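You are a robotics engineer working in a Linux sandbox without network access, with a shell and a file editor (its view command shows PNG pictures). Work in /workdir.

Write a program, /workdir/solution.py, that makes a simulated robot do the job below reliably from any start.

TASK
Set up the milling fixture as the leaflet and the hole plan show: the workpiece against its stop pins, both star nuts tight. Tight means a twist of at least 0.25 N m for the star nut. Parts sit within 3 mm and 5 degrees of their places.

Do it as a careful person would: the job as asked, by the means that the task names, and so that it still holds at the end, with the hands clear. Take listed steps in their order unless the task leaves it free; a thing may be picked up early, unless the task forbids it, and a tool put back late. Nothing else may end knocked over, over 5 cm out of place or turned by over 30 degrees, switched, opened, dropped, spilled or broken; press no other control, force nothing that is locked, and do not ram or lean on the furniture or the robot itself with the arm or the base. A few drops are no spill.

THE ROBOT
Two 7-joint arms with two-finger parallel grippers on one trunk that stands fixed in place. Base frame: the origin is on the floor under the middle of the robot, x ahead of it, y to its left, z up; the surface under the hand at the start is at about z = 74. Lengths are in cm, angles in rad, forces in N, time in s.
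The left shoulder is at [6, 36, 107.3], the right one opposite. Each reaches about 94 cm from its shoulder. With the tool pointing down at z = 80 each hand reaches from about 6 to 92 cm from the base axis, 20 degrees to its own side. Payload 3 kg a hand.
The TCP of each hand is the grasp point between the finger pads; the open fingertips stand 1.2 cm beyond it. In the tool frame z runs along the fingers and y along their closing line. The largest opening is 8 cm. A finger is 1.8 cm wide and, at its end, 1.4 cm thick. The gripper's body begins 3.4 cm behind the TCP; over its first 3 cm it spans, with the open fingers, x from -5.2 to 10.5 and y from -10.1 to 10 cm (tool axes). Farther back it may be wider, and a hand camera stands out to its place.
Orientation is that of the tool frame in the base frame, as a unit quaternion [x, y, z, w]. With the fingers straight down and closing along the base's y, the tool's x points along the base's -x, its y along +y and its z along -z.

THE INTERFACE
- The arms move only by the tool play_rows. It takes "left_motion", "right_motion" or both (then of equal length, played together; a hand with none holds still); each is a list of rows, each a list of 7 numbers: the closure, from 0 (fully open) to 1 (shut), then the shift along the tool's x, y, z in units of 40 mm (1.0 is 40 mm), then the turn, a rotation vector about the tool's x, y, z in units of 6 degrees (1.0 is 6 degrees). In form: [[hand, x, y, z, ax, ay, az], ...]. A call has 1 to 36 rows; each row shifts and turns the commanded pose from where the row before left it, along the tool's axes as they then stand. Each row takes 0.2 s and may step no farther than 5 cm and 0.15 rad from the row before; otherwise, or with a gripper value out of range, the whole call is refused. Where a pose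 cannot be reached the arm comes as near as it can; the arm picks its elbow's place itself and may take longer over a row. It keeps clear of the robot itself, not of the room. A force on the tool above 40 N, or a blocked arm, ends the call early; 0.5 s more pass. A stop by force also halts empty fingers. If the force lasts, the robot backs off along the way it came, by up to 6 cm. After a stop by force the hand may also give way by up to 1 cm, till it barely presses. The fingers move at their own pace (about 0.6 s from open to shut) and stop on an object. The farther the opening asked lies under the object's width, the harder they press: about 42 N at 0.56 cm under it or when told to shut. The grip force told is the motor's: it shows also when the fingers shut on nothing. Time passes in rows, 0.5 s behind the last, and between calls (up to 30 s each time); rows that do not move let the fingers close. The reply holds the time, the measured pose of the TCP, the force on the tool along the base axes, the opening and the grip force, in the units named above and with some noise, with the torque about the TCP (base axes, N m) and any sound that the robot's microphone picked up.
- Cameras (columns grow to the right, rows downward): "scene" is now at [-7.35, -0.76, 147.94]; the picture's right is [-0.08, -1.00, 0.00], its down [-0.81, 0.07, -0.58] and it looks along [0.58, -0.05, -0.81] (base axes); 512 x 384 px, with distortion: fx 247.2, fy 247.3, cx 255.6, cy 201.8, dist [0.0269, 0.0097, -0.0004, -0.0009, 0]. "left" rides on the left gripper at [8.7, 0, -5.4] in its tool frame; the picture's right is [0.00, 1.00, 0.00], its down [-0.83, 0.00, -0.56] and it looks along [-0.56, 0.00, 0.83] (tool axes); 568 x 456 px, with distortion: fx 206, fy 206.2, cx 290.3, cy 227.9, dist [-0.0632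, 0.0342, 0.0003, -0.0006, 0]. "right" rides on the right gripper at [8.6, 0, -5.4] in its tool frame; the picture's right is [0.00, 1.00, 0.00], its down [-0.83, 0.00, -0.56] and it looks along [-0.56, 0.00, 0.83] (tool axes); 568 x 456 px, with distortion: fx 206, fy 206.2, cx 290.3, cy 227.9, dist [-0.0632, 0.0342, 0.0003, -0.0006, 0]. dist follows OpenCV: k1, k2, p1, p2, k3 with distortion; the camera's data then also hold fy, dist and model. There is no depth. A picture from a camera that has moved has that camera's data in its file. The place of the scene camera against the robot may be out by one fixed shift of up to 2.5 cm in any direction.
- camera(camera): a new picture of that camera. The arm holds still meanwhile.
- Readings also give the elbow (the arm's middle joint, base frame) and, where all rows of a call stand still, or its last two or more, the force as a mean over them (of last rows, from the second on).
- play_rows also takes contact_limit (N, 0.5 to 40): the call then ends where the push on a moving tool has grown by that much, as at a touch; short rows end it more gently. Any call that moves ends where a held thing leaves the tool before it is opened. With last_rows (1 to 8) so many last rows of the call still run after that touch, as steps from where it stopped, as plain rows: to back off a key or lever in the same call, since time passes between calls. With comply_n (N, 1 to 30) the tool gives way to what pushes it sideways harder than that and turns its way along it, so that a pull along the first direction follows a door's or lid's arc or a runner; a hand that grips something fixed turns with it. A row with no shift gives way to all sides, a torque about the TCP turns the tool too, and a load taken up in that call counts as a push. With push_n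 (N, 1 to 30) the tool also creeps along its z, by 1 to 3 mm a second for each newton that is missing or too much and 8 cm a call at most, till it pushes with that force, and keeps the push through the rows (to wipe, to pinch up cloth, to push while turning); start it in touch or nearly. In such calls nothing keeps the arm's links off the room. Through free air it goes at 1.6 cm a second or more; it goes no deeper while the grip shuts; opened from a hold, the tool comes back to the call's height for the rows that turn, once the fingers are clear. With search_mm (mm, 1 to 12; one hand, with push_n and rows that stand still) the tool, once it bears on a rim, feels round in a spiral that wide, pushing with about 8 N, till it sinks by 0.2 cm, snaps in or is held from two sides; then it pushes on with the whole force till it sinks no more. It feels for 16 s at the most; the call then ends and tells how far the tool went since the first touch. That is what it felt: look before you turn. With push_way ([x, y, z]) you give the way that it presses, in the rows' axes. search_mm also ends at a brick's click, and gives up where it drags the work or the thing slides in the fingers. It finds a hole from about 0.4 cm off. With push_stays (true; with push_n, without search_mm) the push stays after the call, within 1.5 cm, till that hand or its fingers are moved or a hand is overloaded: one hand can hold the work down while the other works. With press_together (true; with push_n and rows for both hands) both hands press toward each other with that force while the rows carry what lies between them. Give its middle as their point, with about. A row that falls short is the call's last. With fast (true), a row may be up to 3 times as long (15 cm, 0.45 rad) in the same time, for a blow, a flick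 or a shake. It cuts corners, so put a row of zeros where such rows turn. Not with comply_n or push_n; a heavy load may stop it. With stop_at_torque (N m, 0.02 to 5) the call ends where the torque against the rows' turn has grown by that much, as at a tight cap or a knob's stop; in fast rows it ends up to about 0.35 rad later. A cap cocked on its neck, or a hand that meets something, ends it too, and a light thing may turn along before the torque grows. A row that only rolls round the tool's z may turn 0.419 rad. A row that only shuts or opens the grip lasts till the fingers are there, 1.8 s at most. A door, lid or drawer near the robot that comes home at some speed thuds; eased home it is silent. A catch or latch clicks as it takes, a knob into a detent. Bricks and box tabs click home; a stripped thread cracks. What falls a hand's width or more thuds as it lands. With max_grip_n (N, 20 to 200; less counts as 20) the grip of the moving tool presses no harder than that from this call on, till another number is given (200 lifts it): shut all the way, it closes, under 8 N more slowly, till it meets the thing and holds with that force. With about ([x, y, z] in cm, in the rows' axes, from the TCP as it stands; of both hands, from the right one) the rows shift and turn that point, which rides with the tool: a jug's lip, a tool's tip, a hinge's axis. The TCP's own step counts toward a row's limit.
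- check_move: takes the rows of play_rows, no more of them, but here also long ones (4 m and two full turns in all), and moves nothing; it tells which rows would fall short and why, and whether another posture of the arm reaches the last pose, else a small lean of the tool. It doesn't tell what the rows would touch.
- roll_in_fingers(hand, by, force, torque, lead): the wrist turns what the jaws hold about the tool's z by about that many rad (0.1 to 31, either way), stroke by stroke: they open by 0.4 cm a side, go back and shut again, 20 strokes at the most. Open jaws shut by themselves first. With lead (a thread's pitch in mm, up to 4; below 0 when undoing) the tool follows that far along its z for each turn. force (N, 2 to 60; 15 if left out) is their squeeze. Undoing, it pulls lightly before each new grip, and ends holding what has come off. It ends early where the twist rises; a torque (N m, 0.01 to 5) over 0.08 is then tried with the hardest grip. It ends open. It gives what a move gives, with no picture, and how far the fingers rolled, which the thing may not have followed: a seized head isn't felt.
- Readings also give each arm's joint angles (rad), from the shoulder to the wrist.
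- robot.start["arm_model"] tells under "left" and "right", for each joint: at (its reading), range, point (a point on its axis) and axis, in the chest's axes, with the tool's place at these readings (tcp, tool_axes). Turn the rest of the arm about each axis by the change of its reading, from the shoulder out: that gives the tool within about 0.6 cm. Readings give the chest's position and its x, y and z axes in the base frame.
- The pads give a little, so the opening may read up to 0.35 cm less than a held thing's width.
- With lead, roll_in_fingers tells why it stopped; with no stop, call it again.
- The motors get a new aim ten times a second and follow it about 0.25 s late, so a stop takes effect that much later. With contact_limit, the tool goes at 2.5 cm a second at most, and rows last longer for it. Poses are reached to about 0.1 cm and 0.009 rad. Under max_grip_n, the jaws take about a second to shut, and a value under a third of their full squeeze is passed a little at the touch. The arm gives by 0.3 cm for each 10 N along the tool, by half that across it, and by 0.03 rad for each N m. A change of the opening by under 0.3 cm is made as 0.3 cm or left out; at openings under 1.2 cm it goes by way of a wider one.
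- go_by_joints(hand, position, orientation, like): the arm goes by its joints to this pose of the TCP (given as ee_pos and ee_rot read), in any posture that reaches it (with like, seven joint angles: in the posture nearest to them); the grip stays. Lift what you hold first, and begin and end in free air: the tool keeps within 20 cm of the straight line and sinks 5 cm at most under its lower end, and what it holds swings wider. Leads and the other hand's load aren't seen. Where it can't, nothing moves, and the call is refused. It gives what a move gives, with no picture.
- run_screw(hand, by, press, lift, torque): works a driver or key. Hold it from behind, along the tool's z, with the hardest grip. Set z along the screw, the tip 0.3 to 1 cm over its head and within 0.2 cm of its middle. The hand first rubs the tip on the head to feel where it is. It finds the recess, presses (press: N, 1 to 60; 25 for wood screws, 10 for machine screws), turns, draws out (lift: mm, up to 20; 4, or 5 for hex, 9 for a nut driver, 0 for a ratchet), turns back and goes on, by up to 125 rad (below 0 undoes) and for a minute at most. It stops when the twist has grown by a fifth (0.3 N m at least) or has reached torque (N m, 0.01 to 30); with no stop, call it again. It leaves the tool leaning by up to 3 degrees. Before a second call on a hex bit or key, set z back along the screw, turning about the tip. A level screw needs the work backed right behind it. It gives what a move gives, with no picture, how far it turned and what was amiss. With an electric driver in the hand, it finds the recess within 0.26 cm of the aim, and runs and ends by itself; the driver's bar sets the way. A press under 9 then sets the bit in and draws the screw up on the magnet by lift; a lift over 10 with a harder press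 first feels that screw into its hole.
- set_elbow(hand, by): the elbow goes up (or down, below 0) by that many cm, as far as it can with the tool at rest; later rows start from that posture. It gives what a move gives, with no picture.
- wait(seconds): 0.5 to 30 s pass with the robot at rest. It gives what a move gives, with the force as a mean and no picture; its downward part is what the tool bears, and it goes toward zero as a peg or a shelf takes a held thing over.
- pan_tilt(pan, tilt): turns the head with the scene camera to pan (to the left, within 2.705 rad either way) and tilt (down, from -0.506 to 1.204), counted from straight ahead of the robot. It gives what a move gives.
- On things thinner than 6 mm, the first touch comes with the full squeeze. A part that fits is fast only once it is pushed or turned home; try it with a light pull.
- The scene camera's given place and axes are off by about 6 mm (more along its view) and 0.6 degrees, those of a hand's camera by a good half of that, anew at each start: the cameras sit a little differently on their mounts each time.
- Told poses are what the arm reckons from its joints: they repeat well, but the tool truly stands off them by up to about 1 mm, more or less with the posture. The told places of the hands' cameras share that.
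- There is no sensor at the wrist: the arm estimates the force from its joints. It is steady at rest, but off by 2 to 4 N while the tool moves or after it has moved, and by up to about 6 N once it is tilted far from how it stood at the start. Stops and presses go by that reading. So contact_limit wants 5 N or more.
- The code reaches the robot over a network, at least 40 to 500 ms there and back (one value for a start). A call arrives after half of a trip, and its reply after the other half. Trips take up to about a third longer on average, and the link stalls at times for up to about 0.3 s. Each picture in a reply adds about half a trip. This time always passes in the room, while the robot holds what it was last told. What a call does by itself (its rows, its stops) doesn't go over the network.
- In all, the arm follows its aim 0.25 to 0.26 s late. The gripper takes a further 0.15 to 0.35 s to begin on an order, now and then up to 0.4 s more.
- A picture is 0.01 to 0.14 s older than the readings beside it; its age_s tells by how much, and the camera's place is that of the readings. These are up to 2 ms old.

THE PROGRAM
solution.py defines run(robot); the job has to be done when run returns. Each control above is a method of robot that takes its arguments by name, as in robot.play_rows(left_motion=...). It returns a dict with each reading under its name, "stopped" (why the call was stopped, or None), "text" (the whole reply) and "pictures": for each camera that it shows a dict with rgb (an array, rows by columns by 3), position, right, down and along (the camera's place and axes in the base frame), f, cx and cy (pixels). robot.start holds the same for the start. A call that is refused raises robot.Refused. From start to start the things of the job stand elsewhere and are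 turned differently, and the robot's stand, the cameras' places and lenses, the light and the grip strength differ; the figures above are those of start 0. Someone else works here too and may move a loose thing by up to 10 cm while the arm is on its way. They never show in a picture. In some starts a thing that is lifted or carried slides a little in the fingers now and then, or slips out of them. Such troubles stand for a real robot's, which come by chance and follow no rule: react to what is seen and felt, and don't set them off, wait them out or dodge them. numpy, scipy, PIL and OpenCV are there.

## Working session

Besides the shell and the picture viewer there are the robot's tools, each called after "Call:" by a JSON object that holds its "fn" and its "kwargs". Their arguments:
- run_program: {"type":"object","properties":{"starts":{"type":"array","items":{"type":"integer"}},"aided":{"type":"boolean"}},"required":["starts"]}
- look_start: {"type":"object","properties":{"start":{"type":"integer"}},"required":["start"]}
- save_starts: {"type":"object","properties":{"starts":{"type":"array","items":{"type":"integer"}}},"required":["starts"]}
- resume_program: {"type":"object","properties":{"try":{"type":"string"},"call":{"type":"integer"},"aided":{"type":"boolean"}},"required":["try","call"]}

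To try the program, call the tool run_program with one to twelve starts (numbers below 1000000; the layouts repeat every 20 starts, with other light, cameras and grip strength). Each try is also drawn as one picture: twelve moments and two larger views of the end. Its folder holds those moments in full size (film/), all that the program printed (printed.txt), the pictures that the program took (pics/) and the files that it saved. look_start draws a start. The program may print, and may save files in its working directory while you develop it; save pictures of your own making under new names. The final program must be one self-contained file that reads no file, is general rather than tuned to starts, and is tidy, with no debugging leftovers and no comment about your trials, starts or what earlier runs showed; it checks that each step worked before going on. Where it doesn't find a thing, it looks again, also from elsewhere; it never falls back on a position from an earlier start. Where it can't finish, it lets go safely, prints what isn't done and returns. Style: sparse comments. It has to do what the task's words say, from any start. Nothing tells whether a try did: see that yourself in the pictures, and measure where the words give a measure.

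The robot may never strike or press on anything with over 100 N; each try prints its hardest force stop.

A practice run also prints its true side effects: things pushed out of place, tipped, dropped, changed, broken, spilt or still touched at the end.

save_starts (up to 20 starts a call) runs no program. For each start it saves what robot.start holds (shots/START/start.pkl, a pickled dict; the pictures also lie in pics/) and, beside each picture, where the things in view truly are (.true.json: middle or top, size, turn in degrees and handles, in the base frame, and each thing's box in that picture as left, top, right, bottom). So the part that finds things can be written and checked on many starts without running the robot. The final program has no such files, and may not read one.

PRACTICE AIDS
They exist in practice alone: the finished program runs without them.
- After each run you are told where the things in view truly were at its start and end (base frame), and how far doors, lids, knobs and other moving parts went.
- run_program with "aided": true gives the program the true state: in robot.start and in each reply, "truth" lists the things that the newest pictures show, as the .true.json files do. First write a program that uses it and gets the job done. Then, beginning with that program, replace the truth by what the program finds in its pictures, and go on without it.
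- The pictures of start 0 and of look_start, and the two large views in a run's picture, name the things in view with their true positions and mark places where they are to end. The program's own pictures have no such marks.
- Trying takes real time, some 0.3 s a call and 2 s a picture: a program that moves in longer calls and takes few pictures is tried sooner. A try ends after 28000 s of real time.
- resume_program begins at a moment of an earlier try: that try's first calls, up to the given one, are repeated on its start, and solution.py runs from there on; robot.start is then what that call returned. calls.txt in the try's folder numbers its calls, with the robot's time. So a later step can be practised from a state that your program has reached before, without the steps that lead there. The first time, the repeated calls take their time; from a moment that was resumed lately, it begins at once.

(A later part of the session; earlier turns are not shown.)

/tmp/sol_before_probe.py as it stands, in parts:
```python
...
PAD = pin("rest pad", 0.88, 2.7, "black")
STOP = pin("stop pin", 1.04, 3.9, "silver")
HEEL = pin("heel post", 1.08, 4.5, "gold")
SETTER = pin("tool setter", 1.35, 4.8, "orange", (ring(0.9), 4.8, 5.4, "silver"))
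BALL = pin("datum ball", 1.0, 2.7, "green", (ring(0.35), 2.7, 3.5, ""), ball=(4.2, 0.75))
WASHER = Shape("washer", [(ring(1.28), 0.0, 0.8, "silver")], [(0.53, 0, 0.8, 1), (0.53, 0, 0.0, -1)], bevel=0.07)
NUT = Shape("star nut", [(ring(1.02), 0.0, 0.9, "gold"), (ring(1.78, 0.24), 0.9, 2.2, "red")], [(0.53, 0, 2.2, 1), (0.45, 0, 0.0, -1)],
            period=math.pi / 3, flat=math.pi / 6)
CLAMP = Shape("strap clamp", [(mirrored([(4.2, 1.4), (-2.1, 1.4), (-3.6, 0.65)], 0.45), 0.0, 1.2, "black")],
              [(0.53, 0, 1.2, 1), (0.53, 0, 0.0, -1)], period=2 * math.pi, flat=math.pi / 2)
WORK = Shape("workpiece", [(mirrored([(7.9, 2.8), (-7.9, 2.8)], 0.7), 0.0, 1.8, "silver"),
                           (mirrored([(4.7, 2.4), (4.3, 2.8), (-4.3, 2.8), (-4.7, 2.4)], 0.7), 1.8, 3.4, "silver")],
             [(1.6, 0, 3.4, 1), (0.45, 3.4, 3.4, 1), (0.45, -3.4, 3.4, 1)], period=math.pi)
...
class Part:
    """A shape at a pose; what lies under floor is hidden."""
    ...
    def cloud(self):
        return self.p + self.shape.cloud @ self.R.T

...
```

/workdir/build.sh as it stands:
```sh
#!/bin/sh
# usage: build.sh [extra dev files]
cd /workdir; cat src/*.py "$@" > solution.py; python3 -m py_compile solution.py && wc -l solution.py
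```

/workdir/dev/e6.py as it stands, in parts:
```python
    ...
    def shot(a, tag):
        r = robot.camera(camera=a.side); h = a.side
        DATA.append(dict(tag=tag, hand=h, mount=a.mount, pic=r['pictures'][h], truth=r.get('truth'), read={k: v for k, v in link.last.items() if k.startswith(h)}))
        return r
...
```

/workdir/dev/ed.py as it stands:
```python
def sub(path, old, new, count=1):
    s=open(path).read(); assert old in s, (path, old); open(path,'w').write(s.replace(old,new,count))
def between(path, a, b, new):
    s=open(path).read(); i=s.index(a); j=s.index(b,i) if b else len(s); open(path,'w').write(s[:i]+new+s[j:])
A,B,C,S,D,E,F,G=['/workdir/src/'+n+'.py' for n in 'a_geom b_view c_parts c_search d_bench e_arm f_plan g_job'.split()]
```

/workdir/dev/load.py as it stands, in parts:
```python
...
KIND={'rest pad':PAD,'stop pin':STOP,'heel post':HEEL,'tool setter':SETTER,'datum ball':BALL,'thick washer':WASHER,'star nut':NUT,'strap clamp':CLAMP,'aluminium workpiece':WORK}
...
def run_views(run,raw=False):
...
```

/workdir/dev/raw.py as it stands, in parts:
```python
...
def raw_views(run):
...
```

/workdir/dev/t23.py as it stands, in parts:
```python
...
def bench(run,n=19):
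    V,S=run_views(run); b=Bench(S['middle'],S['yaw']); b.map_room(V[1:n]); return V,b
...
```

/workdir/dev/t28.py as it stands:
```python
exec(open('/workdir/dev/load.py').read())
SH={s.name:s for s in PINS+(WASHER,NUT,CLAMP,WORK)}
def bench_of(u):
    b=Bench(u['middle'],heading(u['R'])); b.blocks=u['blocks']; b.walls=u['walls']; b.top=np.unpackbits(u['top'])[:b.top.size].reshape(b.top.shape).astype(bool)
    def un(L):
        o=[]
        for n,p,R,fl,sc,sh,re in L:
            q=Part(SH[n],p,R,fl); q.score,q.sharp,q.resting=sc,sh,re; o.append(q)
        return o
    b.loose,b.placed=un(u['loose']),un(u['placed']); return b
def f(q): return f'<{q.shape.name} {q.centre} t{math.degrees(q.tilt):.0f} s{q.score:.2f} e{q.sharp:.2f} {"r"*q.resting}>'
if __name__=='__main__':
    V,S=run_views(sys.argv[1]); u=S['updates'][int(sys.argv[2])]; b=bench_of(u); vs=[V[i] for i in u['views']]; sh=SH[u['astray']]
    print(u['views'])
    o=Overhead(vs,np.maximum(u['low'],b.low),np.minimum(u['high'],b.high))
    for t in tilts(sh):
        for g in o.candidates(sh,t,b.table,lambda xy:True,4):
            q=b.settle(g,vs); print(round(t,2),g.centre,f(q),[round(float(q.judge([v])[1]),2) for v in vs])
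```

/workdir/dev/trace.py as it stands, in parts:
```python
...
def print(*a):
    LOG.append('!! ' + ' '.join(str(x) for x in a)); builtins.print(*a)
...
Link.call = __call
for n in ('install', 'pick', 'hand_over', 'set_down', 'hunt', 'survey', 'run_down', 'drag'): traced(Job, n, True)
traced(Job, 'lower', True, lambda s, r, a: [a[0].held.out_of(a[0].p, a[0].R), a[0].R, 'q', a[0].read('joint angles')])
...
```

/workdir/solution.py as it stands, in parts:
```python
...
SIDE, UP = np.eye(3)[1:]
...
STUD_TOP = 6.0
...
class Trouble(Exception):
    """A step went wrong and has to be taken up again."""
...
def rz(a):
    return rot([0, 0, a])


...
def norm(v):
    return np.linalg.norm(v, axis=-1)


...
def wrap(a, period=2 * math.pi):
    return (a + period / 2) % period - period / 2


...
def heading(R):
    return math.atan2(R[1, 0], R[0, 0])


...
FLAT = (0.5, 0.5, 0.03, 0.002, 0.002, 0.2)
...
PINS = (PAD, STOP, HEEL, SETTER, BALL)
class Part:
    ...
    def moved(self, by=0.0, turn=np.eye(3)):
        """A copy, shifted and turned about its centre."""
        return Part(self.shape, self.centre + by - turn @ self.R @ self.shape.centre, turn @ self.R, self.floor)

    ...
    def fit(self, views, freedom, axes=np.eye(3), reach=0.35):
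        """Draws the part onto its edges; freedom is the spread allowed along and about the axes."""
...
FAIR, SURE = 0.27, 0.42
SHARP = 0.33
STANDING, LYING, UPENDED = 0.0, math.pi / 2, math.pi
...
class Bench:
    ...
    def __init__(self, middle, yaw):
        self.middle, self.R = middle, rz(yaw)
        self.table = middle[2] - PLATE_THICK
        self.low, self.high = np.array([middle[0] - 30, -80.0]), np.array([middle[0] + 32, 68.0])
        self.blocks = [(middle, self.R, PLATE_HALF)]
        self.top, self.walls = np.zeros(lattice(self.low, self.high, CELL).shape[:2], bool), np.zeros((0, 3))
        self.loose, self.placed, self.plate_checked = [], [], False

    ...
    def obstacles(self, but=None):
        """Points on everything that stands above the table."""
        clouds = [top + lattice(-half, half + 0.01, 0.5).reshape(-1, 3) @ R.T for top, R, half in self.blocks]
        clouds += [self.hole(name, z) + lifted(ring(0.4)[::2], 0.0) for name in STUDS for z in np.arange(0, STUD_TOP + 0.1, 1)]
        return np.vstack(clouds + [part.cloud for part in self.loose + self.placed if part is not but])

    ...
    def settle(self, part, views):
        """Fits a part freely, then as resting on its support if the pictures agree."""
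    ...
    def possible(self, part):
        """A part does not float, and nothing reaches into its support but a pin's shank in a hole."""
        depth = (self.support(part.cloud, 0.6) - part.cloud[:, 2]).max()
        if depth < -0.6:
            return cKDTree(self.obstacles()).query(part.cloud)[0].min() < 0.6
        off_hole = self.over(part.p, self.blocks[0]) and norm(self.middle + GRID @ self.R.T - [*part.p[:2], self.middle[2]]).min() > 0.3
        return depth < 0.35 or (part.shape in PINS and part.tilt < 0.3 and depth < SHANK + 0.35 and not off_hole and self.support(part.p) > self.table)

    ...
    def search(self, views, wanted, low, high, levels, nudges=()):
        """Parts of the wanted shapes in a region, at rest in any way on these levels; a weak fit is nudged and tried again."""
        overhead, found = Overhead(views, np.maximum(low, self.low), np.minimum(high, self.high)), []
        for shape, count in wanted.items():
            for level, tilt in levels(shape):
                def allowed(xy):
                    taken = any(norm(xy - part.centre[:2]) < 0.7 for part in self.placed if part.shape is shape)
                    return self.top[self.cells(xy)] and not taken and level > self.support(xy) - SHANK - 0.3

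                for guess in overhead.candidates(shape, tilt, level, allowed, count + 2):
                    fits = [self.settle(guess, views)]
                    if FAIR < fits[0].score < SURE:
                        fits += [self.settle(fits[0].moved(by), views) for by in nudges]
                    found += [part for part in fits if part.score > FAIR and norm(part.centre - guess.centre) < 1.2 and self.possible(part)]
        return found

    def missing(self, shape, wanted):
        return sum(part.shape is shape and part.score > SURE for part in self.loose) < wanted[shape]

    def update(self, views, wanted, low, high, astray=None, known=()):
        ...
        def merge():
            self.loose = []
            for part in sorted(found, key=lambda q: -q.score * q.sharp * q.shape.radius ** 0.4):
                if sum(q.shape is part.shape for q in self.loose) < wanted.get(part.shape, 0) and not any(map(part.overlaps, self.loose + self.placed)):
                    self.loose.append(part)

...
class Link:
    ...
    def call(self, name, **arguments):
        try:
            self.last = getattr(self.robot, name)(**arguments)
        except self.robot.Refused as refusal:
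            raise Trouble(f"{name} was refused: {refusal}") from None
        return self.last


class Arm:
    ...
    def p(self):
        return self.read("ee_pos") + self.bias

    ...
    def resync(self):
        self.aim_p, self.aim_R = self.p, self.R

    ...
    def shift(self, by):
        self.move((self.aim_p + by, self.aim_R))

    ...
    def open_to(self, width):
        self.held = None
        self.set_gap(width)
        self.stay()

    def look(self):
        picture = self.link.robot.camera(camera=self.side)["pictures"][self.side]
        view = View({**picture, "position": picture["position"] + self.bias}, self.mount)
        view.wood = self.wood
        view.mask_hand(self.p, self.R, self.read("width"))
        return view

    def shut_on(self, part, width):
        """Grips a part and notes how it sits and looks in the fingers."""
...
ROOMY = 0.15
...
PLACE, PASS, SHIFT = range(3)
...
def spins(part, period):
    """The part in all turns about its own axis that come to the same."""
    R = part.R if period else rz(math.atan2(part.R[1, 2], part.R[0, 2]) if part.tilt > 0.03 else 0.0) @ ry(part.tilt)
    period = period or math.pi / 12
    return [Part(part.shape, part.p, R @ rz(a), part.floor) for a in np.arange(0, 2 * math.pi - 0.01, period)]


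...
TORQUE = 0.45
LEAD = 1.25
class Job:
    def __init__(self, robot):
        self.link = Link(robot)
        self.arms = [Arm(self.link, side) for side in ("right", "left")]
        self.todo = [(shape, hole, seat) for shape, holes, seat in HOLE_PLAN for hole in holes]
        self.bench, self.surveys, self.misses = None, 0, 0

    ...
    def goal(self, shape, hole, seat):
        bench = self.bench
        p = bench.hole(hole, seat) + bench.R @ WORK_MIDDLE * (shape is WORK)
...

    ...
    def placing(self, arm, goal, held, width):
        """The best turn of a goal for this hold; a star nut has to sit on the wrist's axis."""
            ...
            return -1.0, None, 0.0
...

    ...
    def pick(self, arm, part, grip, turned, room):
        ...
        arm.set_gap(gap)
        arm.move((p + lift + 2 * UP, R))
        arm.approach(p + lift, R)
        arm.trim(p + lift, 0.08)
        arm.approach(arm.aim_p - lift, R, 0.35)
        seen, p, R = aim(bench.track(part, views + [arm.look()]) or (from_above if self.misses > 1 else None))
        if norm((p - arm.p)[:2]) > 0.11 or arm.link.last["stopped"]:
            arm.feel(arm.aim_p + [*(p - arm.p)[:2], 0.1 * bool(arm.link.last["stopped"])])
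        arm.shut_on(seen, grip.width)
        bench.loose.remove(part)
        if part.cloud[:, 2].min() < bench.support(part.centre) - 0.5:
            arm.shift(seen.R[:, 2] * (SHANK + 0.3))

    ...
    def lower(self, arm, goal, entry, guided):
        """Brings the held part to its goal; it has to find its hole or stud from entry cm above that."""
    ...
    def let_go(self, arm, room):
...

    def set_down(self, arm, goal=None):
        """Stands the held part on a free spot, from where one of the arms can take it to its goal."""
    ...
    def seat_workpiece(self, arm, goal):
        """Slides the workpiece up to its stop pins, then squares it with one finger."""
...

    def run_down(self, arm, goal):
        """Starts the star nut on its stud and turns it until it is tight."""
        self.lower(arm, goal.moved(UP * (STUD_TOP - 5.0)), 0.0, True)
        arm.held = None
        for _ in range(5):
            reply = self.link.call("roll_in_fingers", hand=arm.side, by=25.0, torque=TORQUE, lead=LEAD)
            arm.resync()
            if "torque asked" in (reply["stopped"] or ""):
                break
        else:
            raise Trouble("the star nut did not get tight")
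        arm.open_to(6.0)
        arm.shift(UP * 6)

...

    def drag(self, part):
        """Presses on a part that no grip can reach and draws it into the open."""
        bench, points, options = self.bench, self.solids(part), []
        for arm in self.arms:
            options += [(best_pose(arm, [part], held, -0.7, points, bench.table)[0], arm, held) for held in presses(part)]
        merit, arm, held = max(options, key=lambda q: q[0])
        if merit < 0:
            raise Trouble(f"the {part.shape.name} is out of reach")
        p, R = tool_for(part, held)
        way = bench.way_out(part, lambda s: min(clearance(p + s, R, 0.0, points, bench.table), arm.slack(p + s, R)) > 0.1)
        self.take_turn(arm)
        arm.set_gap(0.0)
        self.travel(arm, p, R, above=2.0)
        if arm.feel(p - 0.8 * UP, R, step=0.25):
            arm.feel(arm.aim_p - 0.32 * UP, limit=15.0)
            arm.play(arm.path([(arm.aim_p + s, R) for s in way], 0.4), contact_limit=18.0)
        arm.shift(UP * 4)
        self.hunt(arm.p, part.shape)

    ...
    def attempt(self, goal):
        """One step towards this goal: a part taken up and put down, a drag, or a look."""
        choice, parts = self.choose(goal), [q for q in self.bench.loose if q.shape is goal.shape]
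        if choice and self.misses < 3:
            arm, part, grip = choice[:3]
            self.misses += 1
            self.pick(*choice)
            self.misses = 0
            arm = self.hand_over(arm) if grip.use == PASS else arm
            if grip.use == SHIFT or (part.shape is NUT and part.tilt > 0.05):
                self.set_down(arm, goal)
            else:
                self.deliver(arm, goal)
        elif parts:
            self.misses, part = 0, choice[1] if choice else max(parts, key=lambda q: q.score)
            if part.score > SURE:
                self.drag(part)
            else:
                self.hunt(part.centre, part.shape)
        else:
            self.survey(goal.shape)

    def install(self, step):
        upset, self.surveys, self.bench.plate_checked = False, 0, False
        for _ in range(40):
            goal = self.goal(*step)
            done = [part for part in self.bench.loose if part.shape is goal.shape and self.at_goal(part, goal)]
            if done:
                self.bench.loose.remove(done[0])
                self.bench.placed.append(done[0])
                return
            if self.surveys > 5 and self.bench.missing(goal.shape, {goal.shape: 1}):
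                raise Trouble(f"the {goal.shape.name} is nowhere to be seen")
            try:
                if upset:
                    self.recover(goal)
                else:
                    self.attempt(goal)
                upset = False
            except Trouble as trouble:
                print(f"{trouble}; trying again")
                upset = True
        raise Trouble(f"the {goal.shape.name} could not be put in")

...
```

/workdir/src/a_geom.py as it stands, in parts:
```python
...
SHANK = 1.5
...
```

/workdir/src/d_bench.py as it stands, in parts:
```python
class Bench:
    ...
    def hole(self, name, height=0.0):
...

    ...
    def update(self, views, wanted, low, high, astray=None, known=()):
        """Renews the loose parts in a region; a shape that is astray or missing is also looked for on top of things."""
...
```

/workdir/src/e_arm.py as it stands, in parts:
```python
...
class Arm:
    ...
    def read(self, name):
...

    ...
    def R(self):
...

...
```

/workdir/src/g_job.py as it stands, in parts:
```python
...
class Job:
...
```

View /workdir/v/a234.png

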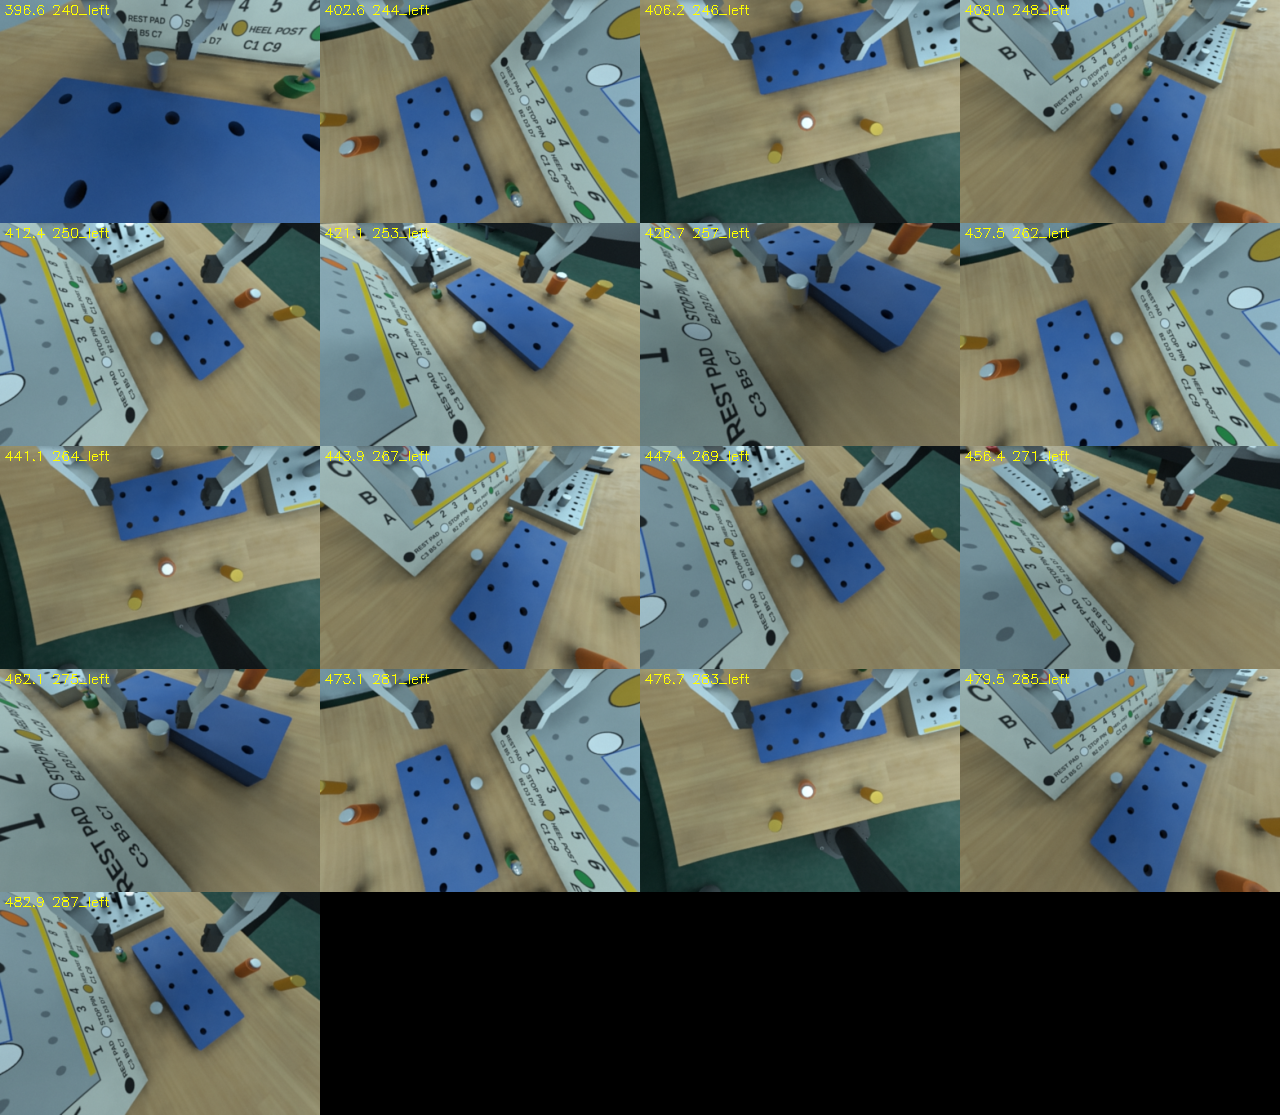

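View /workdir/v/a219.png

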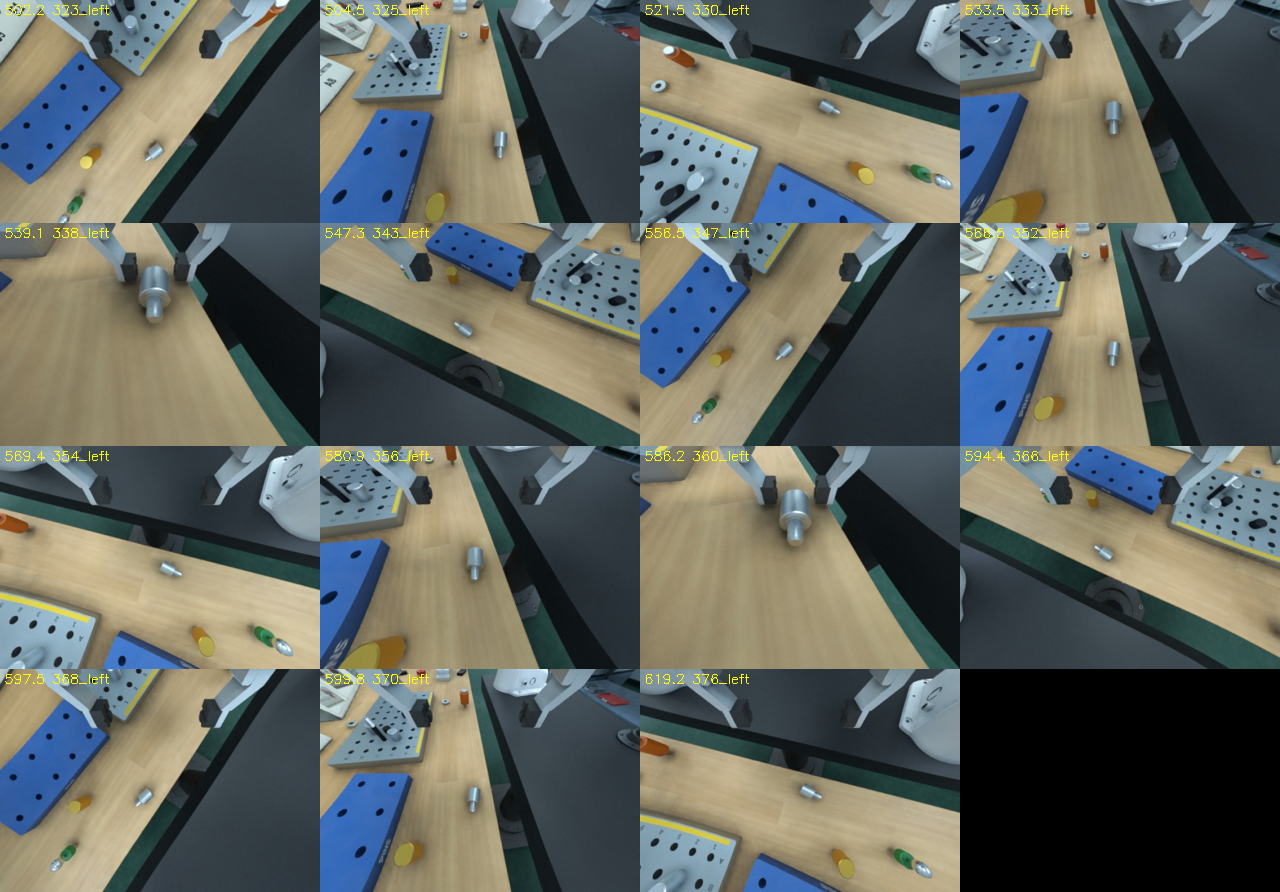

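```bash
cd /workdir && cat > dev/t39.py <<'EOF'
# replay the stop pin hunts of the untraced runs 234 and 219, one after the other
exec(open('/workdir/dev/raw.py').read())
ALL={PAD:3,STOP:3,WORK:1,HEEL:2,CLAMP:2,WASHER:2,NUT:2,SETTER:1,BALL:1}
def go(run,spans,nstop,show=False):
    b,V0,at=raw_views(run)
    b.update(V0,ALL,b.low,b.high)
    print(run,[f(q) for q in b.loose if q.shape is STOP])
    b.loose=[q for q in b.loose if q.shape not in (PAD,STOP)]
    W={k:n for k,n in ALL.items() if k is not PAD}; W[STOP]=1
    for holes,sh in ((("C3","B5","C7"),PAD),(("B2","D3","D7")[:nstop],STOP)):
        b.placed+=[Part(sh,b.hole(h,-SHANK),b.R,b.middle[2]) for h in holes]
    for t0,t1,P in spans:
        vs=at(t0,t1); P=np.array(P,float)
        if P.size==0:
            P=vs[1].p+vs[1].R[:,2]*23
        found=[]; s=b.search
        def spy(*a,**k):
            r=s(*a,**k); found.extend(r); return r
        b.search=spy
        b.update(vs,W,P[:2]-17,P[:2]+17,STOP); b.search=s
        print(' ',t0,len(vs),[f(q)+str(q.R[:,2]) for q in b.loose if q.shape is STOP],flush=True)
        if show:
            for q in sorted(found,key=lambda q:-q.score*q.sharp):
                if q.shape is STOP: print('       ',f(q),q.R[:,2],round(q.cloud[:,2].min()-b.table,2))
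if '234' in sys.argv: go('031_start234',[(400,413,()),(437,448,()),(473,483,()),(503,514,()),(539,550,())],2,'v' in sys.argv)
if '219' in sys.argv: go('031_start219',[(490,522,()),(547,570,()),(594,620,())],2,'v' in sys.argv)
EOF
python3 dev/t39.py 219 v 2>&1 | cut -c1-200; grep camera runs/031_start219/calls.txt | awk '$2>380 && $2<700 {printf "%s ", $2}'
```

```text
031_start219 ['<stop pin [40.99 10.41 77.22] t0 s0.78 e0.78 r>', '<stop pin [37.11 34.13 76.7 ] t0 s0.58 e0.59 r>', '<stop pin [55.2  23.43 76.72] t0 s0.52 e0.52 r>']
  490 4 ['<stop pin [25.77  9.07 75.04] t90 s0.55 e0.66 r>[-0.25 -0.97 -0.  ]']
        <stop pin [25.77  9.07 75.04] t90 s0.55 e0.66 r> [-0.25 -0.97 -0.  ] -0.0
        <stop pin [25.8   9.17 75.04] t90 s0.57 e0.62 r> [ 0.23  0.97 -0.  ] -0.0
        <stop pin [48.46 -9.01 77.4 ] t0 s0.55 e0.57 r> [-0. -0.  1.] 0.7
        <stop pin [45.05 -6.64 81.75] t96 s0.38 e0.42 > [ 0.92 -0.37 -0.11] 6.59
        <stop pin [26.03  9.1  75.2 ] t180 s0.38 e0.41 r> [-0. -0. -1.] 0.0
        <stop pin [46.78 -7.9  78.9 ] t0 s0.37 e0.38 r> [-0. -0.  1.] 2.2
        <stop pin [44.8  -6.84 80.4 ] t173 s0.35 e0.36 > [-0.11  0.   -0.99] 5.09
        <stop pin [44.91 -6.86 80.23] t3 s0.31 e0.35 > [ 0.01 -0.05  1.  ] 3.51
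        <stop pin [47.32 -7.7  80.1 ] t95 s0.31 e0.33 > [ 0.76 -0.65 -0.08] 4.97
        <stop pin [44.64 -4.94 81.94] t88 s0.30 e0.33 > [ 0.97 -0.24  0.03] 6.87
        <stop pin [ 38.09 -12.03  77.23] t90 s0.29 e0.30 r> [-0.02  1.   -0.  ] 2.19
        <stop pin [43.96 -6.43 81.76] t88 s0.28 e0.31 > [1.   0.03 0.04] 6.68
        <stop pin [45.8  -7.32 80.1 ] t90 s0.28 e0.31 > [ 0.86 -0.51  0.  ] 5.06
        <stop pin [38.1  -9.25 77.23] t90 s0.28 e0.29 r> [ 0.01  1.   -0.  ] 2.19
        <stop pin [38.1  -6.47 77.23] t90 s0.27 e0.29 r> [0.01 1.   0.  ] 2.19
  547 4 ['<stop pin [25.79  9.15 75.04] t90 s0.55 e0.59 r>[ 0.22  0.98 -0.  ]']
        <stop pin [42.46 -6.03 77.41] t0 s0.65 e0.67 r> [-0.  0.  1.] 0.71
        <stop pin [25.79  9.15 75.04] t90 s0.55 e0.59 r> [ 0.22  0.98 -0.  ] -0.0
        <stop pin [25.93  9.12 75.2 ] t180 s0.38 e0.43 r> [-0. -0. -1.] 0.0
        <stop pin [26.23  8.96 75.04] t90 s0.32 e0.40 r> [-0.13 -0.99 -0.  ] 0.0
        <stop pin [41.19 -5.27 78.42] t178 s0.34 e0.34 > [-0.02  0.02 -1.  ] 3.2
        <stop pin [42.27 -5.04 81.87] t3 s0.29 e0.33 > [0.03 0.03 1.  ] 5.16
  594 4 ['<stop pin [25.81  9.15 75.04] t90 s0.50 e0.61 r>[ 0.23  0.97 -0.  ]']
        <stop pin [42.46 -6.05 77.41] t0 s0.65 e0.66 r> [-0.  0.  1.] 0.71
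        <stop pin [25.81  9.15 75.04] t90 s0.50 e0.61 r> [ 0.23  0.97 -0.  ] -0.0
        <stop pin [25.83  9.16 75.2 ] t180 s0.37 e0.41 r> [ 0.  0. -1.] 0.0
        <stop pin [26.25  8.96 75.04] t90 s0.32 e0.40 r> [-0.12 -0.99 -0.  ] -0.0
        <stop pin [37.97 -6.26 77.23] t90 s0.32 e0.34 r> [ 0.02  1.   -0.  ] 2.19
        <stop pin [40.95 -5.1  78.91] t16 s0.29 e0.31 r> [-0.25  0.13  0.96] 2.2
        <stop pin [37.98 -9.   77.24] t90 s0.29 e0.31 r> [-0.01  1.   -0.  ] 2.2
        <stop pin [37.97 -3.49 77.23] t90 s0.29 e0.31 r> [-0.01  1.   -0.  ] 2.19
384.4 389.4 390.6 396.5 401.7 407.2 419.5 423.1 425.4 432.6 445.0 449.7 451.4 456.4 474.7 479.8 493.2 502.2 504.5 521.5 533.5 539.1 547.3 556.5 566.5 569.4 580.9 586.2 594.4 597.5 599.8 619.2 657.9 661.0 663.3 679.9 693.2 698.5 699.8 
```

```bash
cd /workdir && python3 dev/t39.py 234 v 2>&1 | cut -c1-200
```

```text
031_start234 ['<stop pin [65.8  12.2  77.24] t0 s0.70 e0.71 r>', '<stop pin [65.8  21.82 77.24] t0 s0.68 e0.69 r>', '<stop pin [76.12 19.13 76.72] t0 s0.59 e0.60 r>']
  400 4 ['<stop pin [76.12 19.12 76.55] t178 s0.64 e0.65 >[-0.02  0.03 -1.  ]']
        <stop pin [76.12 19.12 76.55] t178 s0.64 e0.65 > [-0.02  0.03 -1.  ] 1.3
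        <stop pin [76.15 19.08 76.64] t179 s0.64 e0.65 > [ 0.01 -0.01 -1.  ] 1.4
        <stop pin [76.14 19.09 76.71] t0 s0.61 e0.62 r> [-0. -0.  1.] -0.0
        <stop pin [76.14 19.09 76.71] t0 s0.59 e0.60 r> [-0. -0.  1.] -0.0
        <stop pin [57.77 21.7  78.46] t7 s0.29 e0.42 > [-0.11  0.04  0.99] 1.71
        <stop pin [57.74 22.14 78.36] t78 s0.29 e0.37 > [ 0.98 -0.06  0.2 ] 3.08
  437 4 ['<stop pin [76.14 19.1  76.62] t180 s0.64 e0.65 >[ 0.01 -0.   -1.  ]']
        <stop pin [76.14 19.1  76.62] t180 s0.64 e0.65 > [ 0.01 -0.   -1.  ] 1.39
        <stop pin [76.1  19.14 76.52] t177 s0.63 e0.64 > [-0.03  0.03 -1.  ] 1.26
        <stop pin [76.14 19.1  76.71] t0 s0.61 e0.63 r> [-0.  0.  1.] -0.0
        <stop pin [76.14 19.1  76.71] t0 s0.59 e0.60 r> [-0. -0.  1.] -0.0
        <stop pin [57.72 21.73 78.45] t7 s0.30 e0.44 > [-0.11  0.05  0.99] 1.7
  473 4 ['<stop pin [76.16 19.1  76.61] t178 s0.66 e0.67 >[ 0.03  0.   -1.  ]']
        <stop pin [76.16 19.1  76.61] t178 s0.66 e0.67 > [ 0.03  0.   -1.  ] 1.36
        <stop pin [76.11 19.13 76.51] t178 s0.62 e0.63 > [-0.03  0.03 -1.  ] 1.25
        <stop pin [76.14 19.09 76.71] t0 s0.61 e0.62 r> [-0.  0.  1.] -0.01
        <stop pin [76.13 19.1  76.71] t0 s0.57 e0.58 r> [-0. -0.  1.] -0.0
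        <stop pin [76.06 19.21 76.1 ] t174 s0.42 e0.43 > [-0.07  0.08 -0.99] 0.78
        <stop pin [75.86 19.25 77.14] t100 s0.32 e0.34 > [ 0.74 -0.64 -0.18] 1.89
        <stop pin [57.88 21.9  78.47] t12 s0.27 e0.39 > [-0.15 -0.13  0.98] 1.72
  503 4 ['<stop pin [76.15 19.03 76.55] t177 s0.66 e0.68 >[ 0.01 -0.05 -1.  ]']
        <stop pin [76.15 19.03 76.55] t177 s0.66 e0.68 > [ 0.01 -0.05 -1.  ] 1.29
        <stop pin [76.13 19.09 76.7 ] t0 s0.65 e0.66 r> [0. 0. 1.] -0.01
        <stop pin [76.11 19.14 76.48] t177 s0.62 e0.63 > [-0.03  0.04 -1.  ] 1.21
        <stop pin [76.13 19.1  76.71] t0 s0.59 e0.60 r> [-0. -0.  1.] -0.01
        <stop pin [57.96 22.04 78.55] t8 s0.30 e0.38 > [-0.13 -0.    0.99] 1.8
  539 4 ['<stop pin [76.14 19.09 76.66] t179 s0.63 e0.64 >[ 0.   -0.02 -1.  ]']
        <stop pin [76.14 19.09 76.66] t179 s0.63 e0.64 > [ 0.   -0.02 -1.  ] 1.43
        <stop pin [76.14 19.1  76.72] t0 s0.62 e0.63 r> [-0.  0.  1.] 0.0
        <stop pin [76.14 19.13 76.54] t178 s0.61 e0.62 > [ 0.    0.03 -1.  ] 1.3
        <stop pin [76.14 19.11 76.72] t0 s0.59 e0.60 r> [-0.  0.  1.] -0.0
        <stop pin [57.37 21.77 78.09] t4 s0.28 e0.40 > [-0.06  0.03  1.  ] 1.35
        <stop pin [57.96 22.06 78.58] t10 s0.30 e0.37 > [-0.16 -0.06  0.98] 1.83
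        <stop pin [75.92 19.35 77.18] t99 s0.28 e0.34 > [ 0.59 -0.79 -0.16] 1.94
        <stop pin [57.46 22.13 78.26] t101 s0.28 e0.32 > [-0.98  0.01 -0.19] 2.99
        <stop pin [75.73 19.   77.09] t81 s0.27 e0.31 > [-0.99  0.02  0.15] 1.86
```

```bash
cd /workdir && mkdir -p dev/src_v1 && cp src/*.py dev/src_v1/ && python3 - <<'EOF'
exec(open('dev/ed.py').read())
sub(D,"self.loose, self.placed, self.plate_checked = [], [], False","self.loose, self.placed, self.doubted, self.plate_checked = [], [], [], False")
sub(D,"""            return cKDTree(self.obstacles()).query(part.cloud)[0].min() < 0.6
""","""            itself = next(filter(part.overlaps, self.loose), None)
            return cKDTree(self.obstacles(itself)).query(part.cloud)[0].min() < 0.6
""")
sub(D,'''"""Parts of the wanted shapes in a region, at rest in any way on these levels; a weak fit is nudged and tried again."""''',
 '''"""Parts of the wanted shapes in a region, at rest on these levels; a weak fit is nudged, a lying pin tried end for end."""''')
sub(D,"""                        fits += [self.settle(fits[0].moved(by), views) for by in nudges]
""","""                        fits += [self.settle(fits[0].moved(by), views) for by in nudges]
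                    if fits[0].score > SURE and shape in PINS and tilt == LYING:
                        fits.append(self.settle(fits[0].moved(turn=rz(math.pi)), views))
""")
sub(D,"""    def missing(self, shape, wanted):
""",'''    def rank(self, part):
        """How far a reading is believed; one on which the fingers have missed counts for less."""
        misses = sum(norm(q.centre - part.centre) < 0.8 and q.R[:, 2] @ part.R[:, 2] > 0.8 for q in self.doubted)
        return part.score * part.sharp * part.shape.radius ** 0.4 * (1.0 if part.resting else 0.8) * 0.7 ** misses

    def missing(self, shape, wanted):
''')
sub(D,"for part in sorted(found, key=lambda q: -q.score * q.sharp * q.shape.radius ** 0.4):","for part in sorted(found, key=self.rank, reverse=True):")
sub(G,"""        arm.shut_on(seen, grip.width)
        bench.loose.remove(part)
""","""        bench.doubted.append(seen)
        arm.shut_on(seen, grip.width)
        bench.doubted.clear()
        bench.loose.remove(part)
""")
sub(G,"self.bench, self.surveys, self.misses = None, 0, 0","self.bench, self.surveys, self.misses, self.tight = None, 0, 0, False")
between(G,"    def run_down(self","    def drag(self",'''    def tighten(self, arm):
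        """Turns the star nut down its stud until the twist is reached."""
        arm.held, self.tight = None, False
        for _ in range(5):
            reply = self.link.call("roll_in_fingers", hand=arm.side, by=25.0, torque=TORQUE, lead=LEAD)
            arm.resync()
            if "torque asked" in (reply["stopped"] or ""):
                break
        else:
            raise Trouble("the star nut did not get tight")
        self.tight = True
        arm.open_to(6.0)
        arm.shift(UP * 6)

    def at_goal(self, part, goal):
        turn = wrap(heading(goal.R.T @ part.R), goal.shape.period) if goal.shape in (WORK, CLAMP) else 0.0
        return part.sharp > SHARP and norm(part.centre - goal.centre) < (0.16 if goal.shape in PINS else 0.25) and part.tilt < 0.07 and abs(turn) < 0.07

    def inspect(self, arm, goal):
        arm.open_to(8.0)
        view = arm.look()
        drift = self.bench.drift(view)
        guesses = spins(goal.moved(drift), 0.0)[:4] if goal.shape is NUT else [goal.moved(drift)]
        seen = max((guess.fit([view], FLAT) for guess in guesses), key=lambda q: q.sharp)
        seen.p -= drift
        if not self.at_goal(seen, goal):
            raise Trouble(f"the {goal.shape.name} is not seen in its place")
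        self.bench.loose.append(seen)

    def deliver(self, arm, goal):
        merit, turned, room = self.placing(arm, goal, arm.held, arm.held_width)
        if merit < 0.5 * ROOMY:
            self.set_down(arm, goal)
            return
        if goal.shape is WORK:
            self.seat_workpiece(arm, turned)
        elif goal.shape is NUT:
            self.lower(arm, turned.moved(UP * (STUD_TOP - 5.0)), 0.0, True)
            self.tighten(arm)
        else:
            self.lower(arm, turned, SHANK if goal.shape in PINS else self.bench.middle[2] + STUD_TOP - goal.p[2], True)
            self.let_go(arm, room)
        self.inspect(arm, goal)

''')
sub(G,"""            if grip.use == SHIFT or (part.shape is NUT and part.tilt > 0.05):
""","""            if part.shape is NUT and part.tilt < 0.12 and norm((part.centre - goal.centre)[:2]) < 0.35:
                self.tighten(arm)
                self.inspect(arm, goal)
            elif grip.use == SHIFT or (part.shape is NUT and part.tilt > 0.05):
""")
sub(G,"upset, self.surveys, self.bench.plate_checked = False, 0, False","upset, self.surveys, self.tight, self.bench.plate_checked = False, 0, False, False")
sub(G,"            if done:\n","            if done and (self.tight or goal.shape is not NUT):\n")
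sub('dev/trace.py',"'run_down'","'tighten'")
EOF
./build.sh && cp dev/final_v1.py solution.py; (python3 dev/t39.py 219 | cut -c1-200) ; (python3 dev/t39.py 234 | cut -c1-200)
```

```text
1662 solution.py
031_start219 ['<stop pin [40.99 10.41 77.22] t0 s0.78 e0.78 r>', '<stop pin [37.11 34.13 76.7 ] t0 s0.58 e0.59 r>', '<stop pin [55.2  23.43 76.72] t0 s0.52 e0.52 r>']
  490 4 ['<stop pin [25.77  9.07 75.04] t90 s0.55 e0.68 r>[-0.24 -0.97 -0.  ]']
  547 4 ['<stop pin [25.78  9.04 75.04] t90 s0.52 e0.64 r>[-0.23 -0.97 -0.  ]']
  594 4 ['<stop pin [25.78  9.04 75.04] t90 s0.54 e0.67 r>[-0.21 -0.98 -0.  ]']
031_start234 ['<stop pin [65.8  12.2  77.24] t0 s0.70 e0.71 r>', '<stop pin [65.8  21.82 77.24] t0 s0.68 e0.69 r>', '<stop pin [76.12 19.13 76.72] t0 s0.59 e0.60 r>']
  400 4 ['<stop pin [76.14 19.09 76.71] t0 s0.61 e0.62 r>[-0. -0.  1.]']
  437 4 ['<stop pin [76.14 19.1  76.71] t0 s0.61 e0.63 r>[-0.  0.  1.]']
  473 4 ['<stop pin [76.14 19.09 76.71] t0 s0.61 e0.62 r>[-0.  0.  1.]']
  503 4 ['<stop pin [76.13 19.09 76.7 ] t0 s0.65 e0.66 r>[0. 0. 1.]']
  539 4 ['<stop pin [76.14 19.1  76.72] t0 s0.62 e0.63 r>[-0.  0.  1.]']
```

```bash
cd /workdir && ls runs | grep -E '^02[789]' | tr '\n' ' '; nproc; cat > dev/t40.py <<'EOF'
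# replay all updates of traced runs; print where the result differs from the recorded one
exec(open('/workdir/dev/t28.py').read().split("if __name__")[0])
for run in sys.argv[1:]:
    V,S=run_views(run); diff=0
    for n,u in enumerate(S['updates']):
        if 'after' not in u: continue
        b=bench_of(u); vs=[V[i] for i in u['views']]
        b.update(vs,{SH[k]:c for k,c in u['wanted'].items()},u['low'],u['high'],u['astray'] and SH[u['astray']])
        old=bench_of(dict(u,loose=u['after'])).loose
        same=lambda a,c:a.shape is c.shape and norm(a.centre-c.centre)<0.5 and a.R[:,2]@c.R[:,2]>0.9
        gone=[q for q in old if not any(same(q,c) for c in b.loose)]; new=[q for q in b.loose if not any(same(q,c) for c in old)]
        if gone or new:
            diff+=1
            T={(t['name'],)+tuple(t['centre']) for v in vs for t in v.shot['truth'] or [] if KIND.get(t['name']) in [q.shape for q in gone+new]}
            print(' ',run,n,len(vs),u['astray'],'OLD',[f(q) for q in gone],'NEW',[f(q) for q in new],'TRUTH',sorted(T),flush=True)
        for i in u['views']: pass
    print(run,len(S['updates']),'updates,',diff,'differ',flush=True)
    del V
EOF
(for r in $(ls runs | grep '^029'); do timeout 900 python3 dev/t40.py $r; done > /tmp/t40.txt 2>&1; echo finished >> /tmp/t40.txt)
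```

```text
027_start150 027_start151 027_start152 027_start153 027_start155 027_start156 027_start157 027_start159 027_start161 027_start163 027_start168 027_start174 028_start180 028_start181 028_start182 028_start184 028_start186 028_start187 028_start189 028_start190 028_start193 028_start194 028_start198 028_start199 029_start180 029_start181 029_start182 029_start183 029_start184 029_start185 029_start187 029_start188 029_start189 029_start191 029_start192 029_start195 2
Still running in the background as job /tmp/bash_jobs.1000/e351abd851ed (pid 10782).
```

```bash
cut -c1-420 /tmp/t40.txt
```

```text
029_start180 6 updates, 0 differ
  029_start181 3 8 heel post OLD ['<heel post [53.86 -3.95 77.33] t90 s0.59 e0.74 r>'] NEW ['<heel post [53.76 -3.99 77.32] t90 s0.52 e0.86 r>'] TRUTH [('heel post', 45.5, -3.0, 77.0), ('heel post', 54.4, -3.9, 77.3)]
029_start181 6 updates, 1 differ
029_start182 6 updates, 0 differ
029_start183 6 updates, 0 differ
029_start184 2 updates, 0 differ
029_start185 9 updates, 0 differ
029_start187 4 updates, 0 differ
  029_start188 0 18 None OLD ['<stop pin [53.36 32.65 75.02] t90 s0.44 e0.48 r>'] NEW ['<stop pin [53.48 32.64 75.02] t90 s0.48 e0.53 r>'] TRUTH [('stop pin', 27.8, 37.3, 75.9), ('stop pin', 28.2, 22.3, 75.9), ('stop pin', 52.7, 32.7, 75.0)]
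029_start188 8 updates, 1 differ
029_start189 2 updates, 0 differ
029_start191 10 updates, 0 differ
  029_start192 4 20 stop pin OLD ['<stop pin [71.68 36.1  75.2 ] t174 s0.35 e0.36 >'] NEW ['<stop pin [84.18 65.73 75.13] t90 s0.32 e0.38 r>'] TRUTH [('stop pin', 21.3, 42.6, 1.9), ('stop pin', 52.5, 9.0, 76.6), ('stop pin', 58.5, 6.0, 76.6)]
```

```bash
cd /workdir && cat > /tmp/t41.py <<'EOF'
exec(open('/workdir/dev/t28.py').read().split("if __name__")[0])
for run,n,sh in (('029_start181',3,HEEL),('029_start188',0,STOP)):
    V,S=run_views(run); u=S['updates'][n]; b=bench_of(u); vs=[V[i] for i in u['views']]
    b.update(vs,{SH[k]:c for k,c in u['wanted'].items()},u['low'],u['high'],u['astray'] and SH[u['astray']])
    for tag,L in (('old',bench_of(dict(u,loose=u['after'])).loose),('new',b.loose)):
        print(run,tag,[(q.p+q.R[:,2]*sh.height/2,q.R[:,2]) for q in L if q.shape is sh and q.tilt>1])
EOF
python3 /tmp/t41.py; tail -n +12 /tmp/t40.txt | cut -c1-420
```

```text
029_start181 old [(array([53.13, -4.13, 77.33]), array([ 0.97,  0.23, -0.  ]))]
029_start181 new [(array([54.49, -3.82, 77.32]), array([-0.97, -0.23,  0.  ]))]
029_start188 old [(array([54.11, 32.63, 75.02]), array([-1.  ,  0.02,  0.  ]))]
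029_start188 new [(array([52.73, 32.67, 75.02]), array([ 1.  , -0.03,  0.  ]))]
029_start191 10 updates, 0 differ
  029_start192 4 20 stop pin OLD ['<stop pin [71.68 36.1  75.2 ] t174 s0.35 e0.36 >'] NEW ['<stop pin [84.18 65.73 75.13] t90 s0.32 e0.38 r>'] TRUTH [('stop pin', 21.3, 42.6, 1.9), ('stop pin', 52.5, 9.0, 76.6), ('stop pin', 58.5, 6.0, 76.6)]
  029_start192 6 20 stop pin OLD ['<stop pin [71.43 39.52 75.15] t177 s0.38 e0.39 >'] NEW ['<stop pin [72.11 29.41 75.28] t180 s0.37 e0.38 r>'] TRUTH [('stop pin', 21.3, 42.6, 1.9), ('stop pin', 52.5, 9.0, 76.6), ('stop pin', 58.5, 6.0, 76.6)]
```

```bash
cd /workdir && tail -3 /tmp/t40.txt | cut -c1-300; cat > dev/nutfault.py <<'EOF'

_tighten = Job.tighten; NUTS = {}
def __tighten(self, arm):
    hole = self.todo[0][1]
    if hole in NUTS: return _tighten(self, arm)
    NUTS[hole] = 1; arm.held, self.tight = None, False
    for _ in range(len(NUTS)):
        self.link.call("roll_in_fingers", hand=arm.side, by=25.0, torque=TORQUE, lead=LEAD); arm.resync()
    raise Trouble("TEST: tightening broken off")
Job.tighten = __tighten
EOF
./build.sh dev/trace.py dev/nutfault.py
```

```text
  029_start192 4 20 stop pin OLD ['<stop pin [71.68 36.1  75.2 ] t174 s0.35 e0.36 >'] NEW ['<stop pin [84.18 65.73 75.13] t90 s0.32 e0.38 r>'] TRUTH [('stop pin', 21.3, 42.6, 1.9), ('stop pin', 52.5, 9.0, 76.6), ('stop pin', 58.5, 6.0, 76.6)]
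  029_start192 6 20 stop pin OLD ['<stop pin [71.43 39.52 75.15] t177 s0.38 e0.39 >'] NEW ['<stop pin [72.11 29.41 75.28] t180 s0.37 e0.38 r>'] TRUTH [('stop pin', 21.3, 42.6, 1.9), ('stop pin', 52.5, 9.0, 76.6), ('stop pin', 58.5, 6.0, 76.6)]
  029_start192 9 4 stop pin OLD ['<stop pin [67.12 44.41 76.7 ] t6 s0.31 e0.44 >'] NEW ['<datum ball [67.08 43.91 76.18] t0 s0.30 e0.38 r>', '<stop pin [63.94 14.71 77.32] t90 s0.29 e0.31 r>'] TRUTH [('datum ball', 67.1, 44.0, 76.5), ('stop pin', 21.3, 42.6, 1.9), ('stop pin', 52.5, 9.0, 76.6), ('st
1771 solution.py
```

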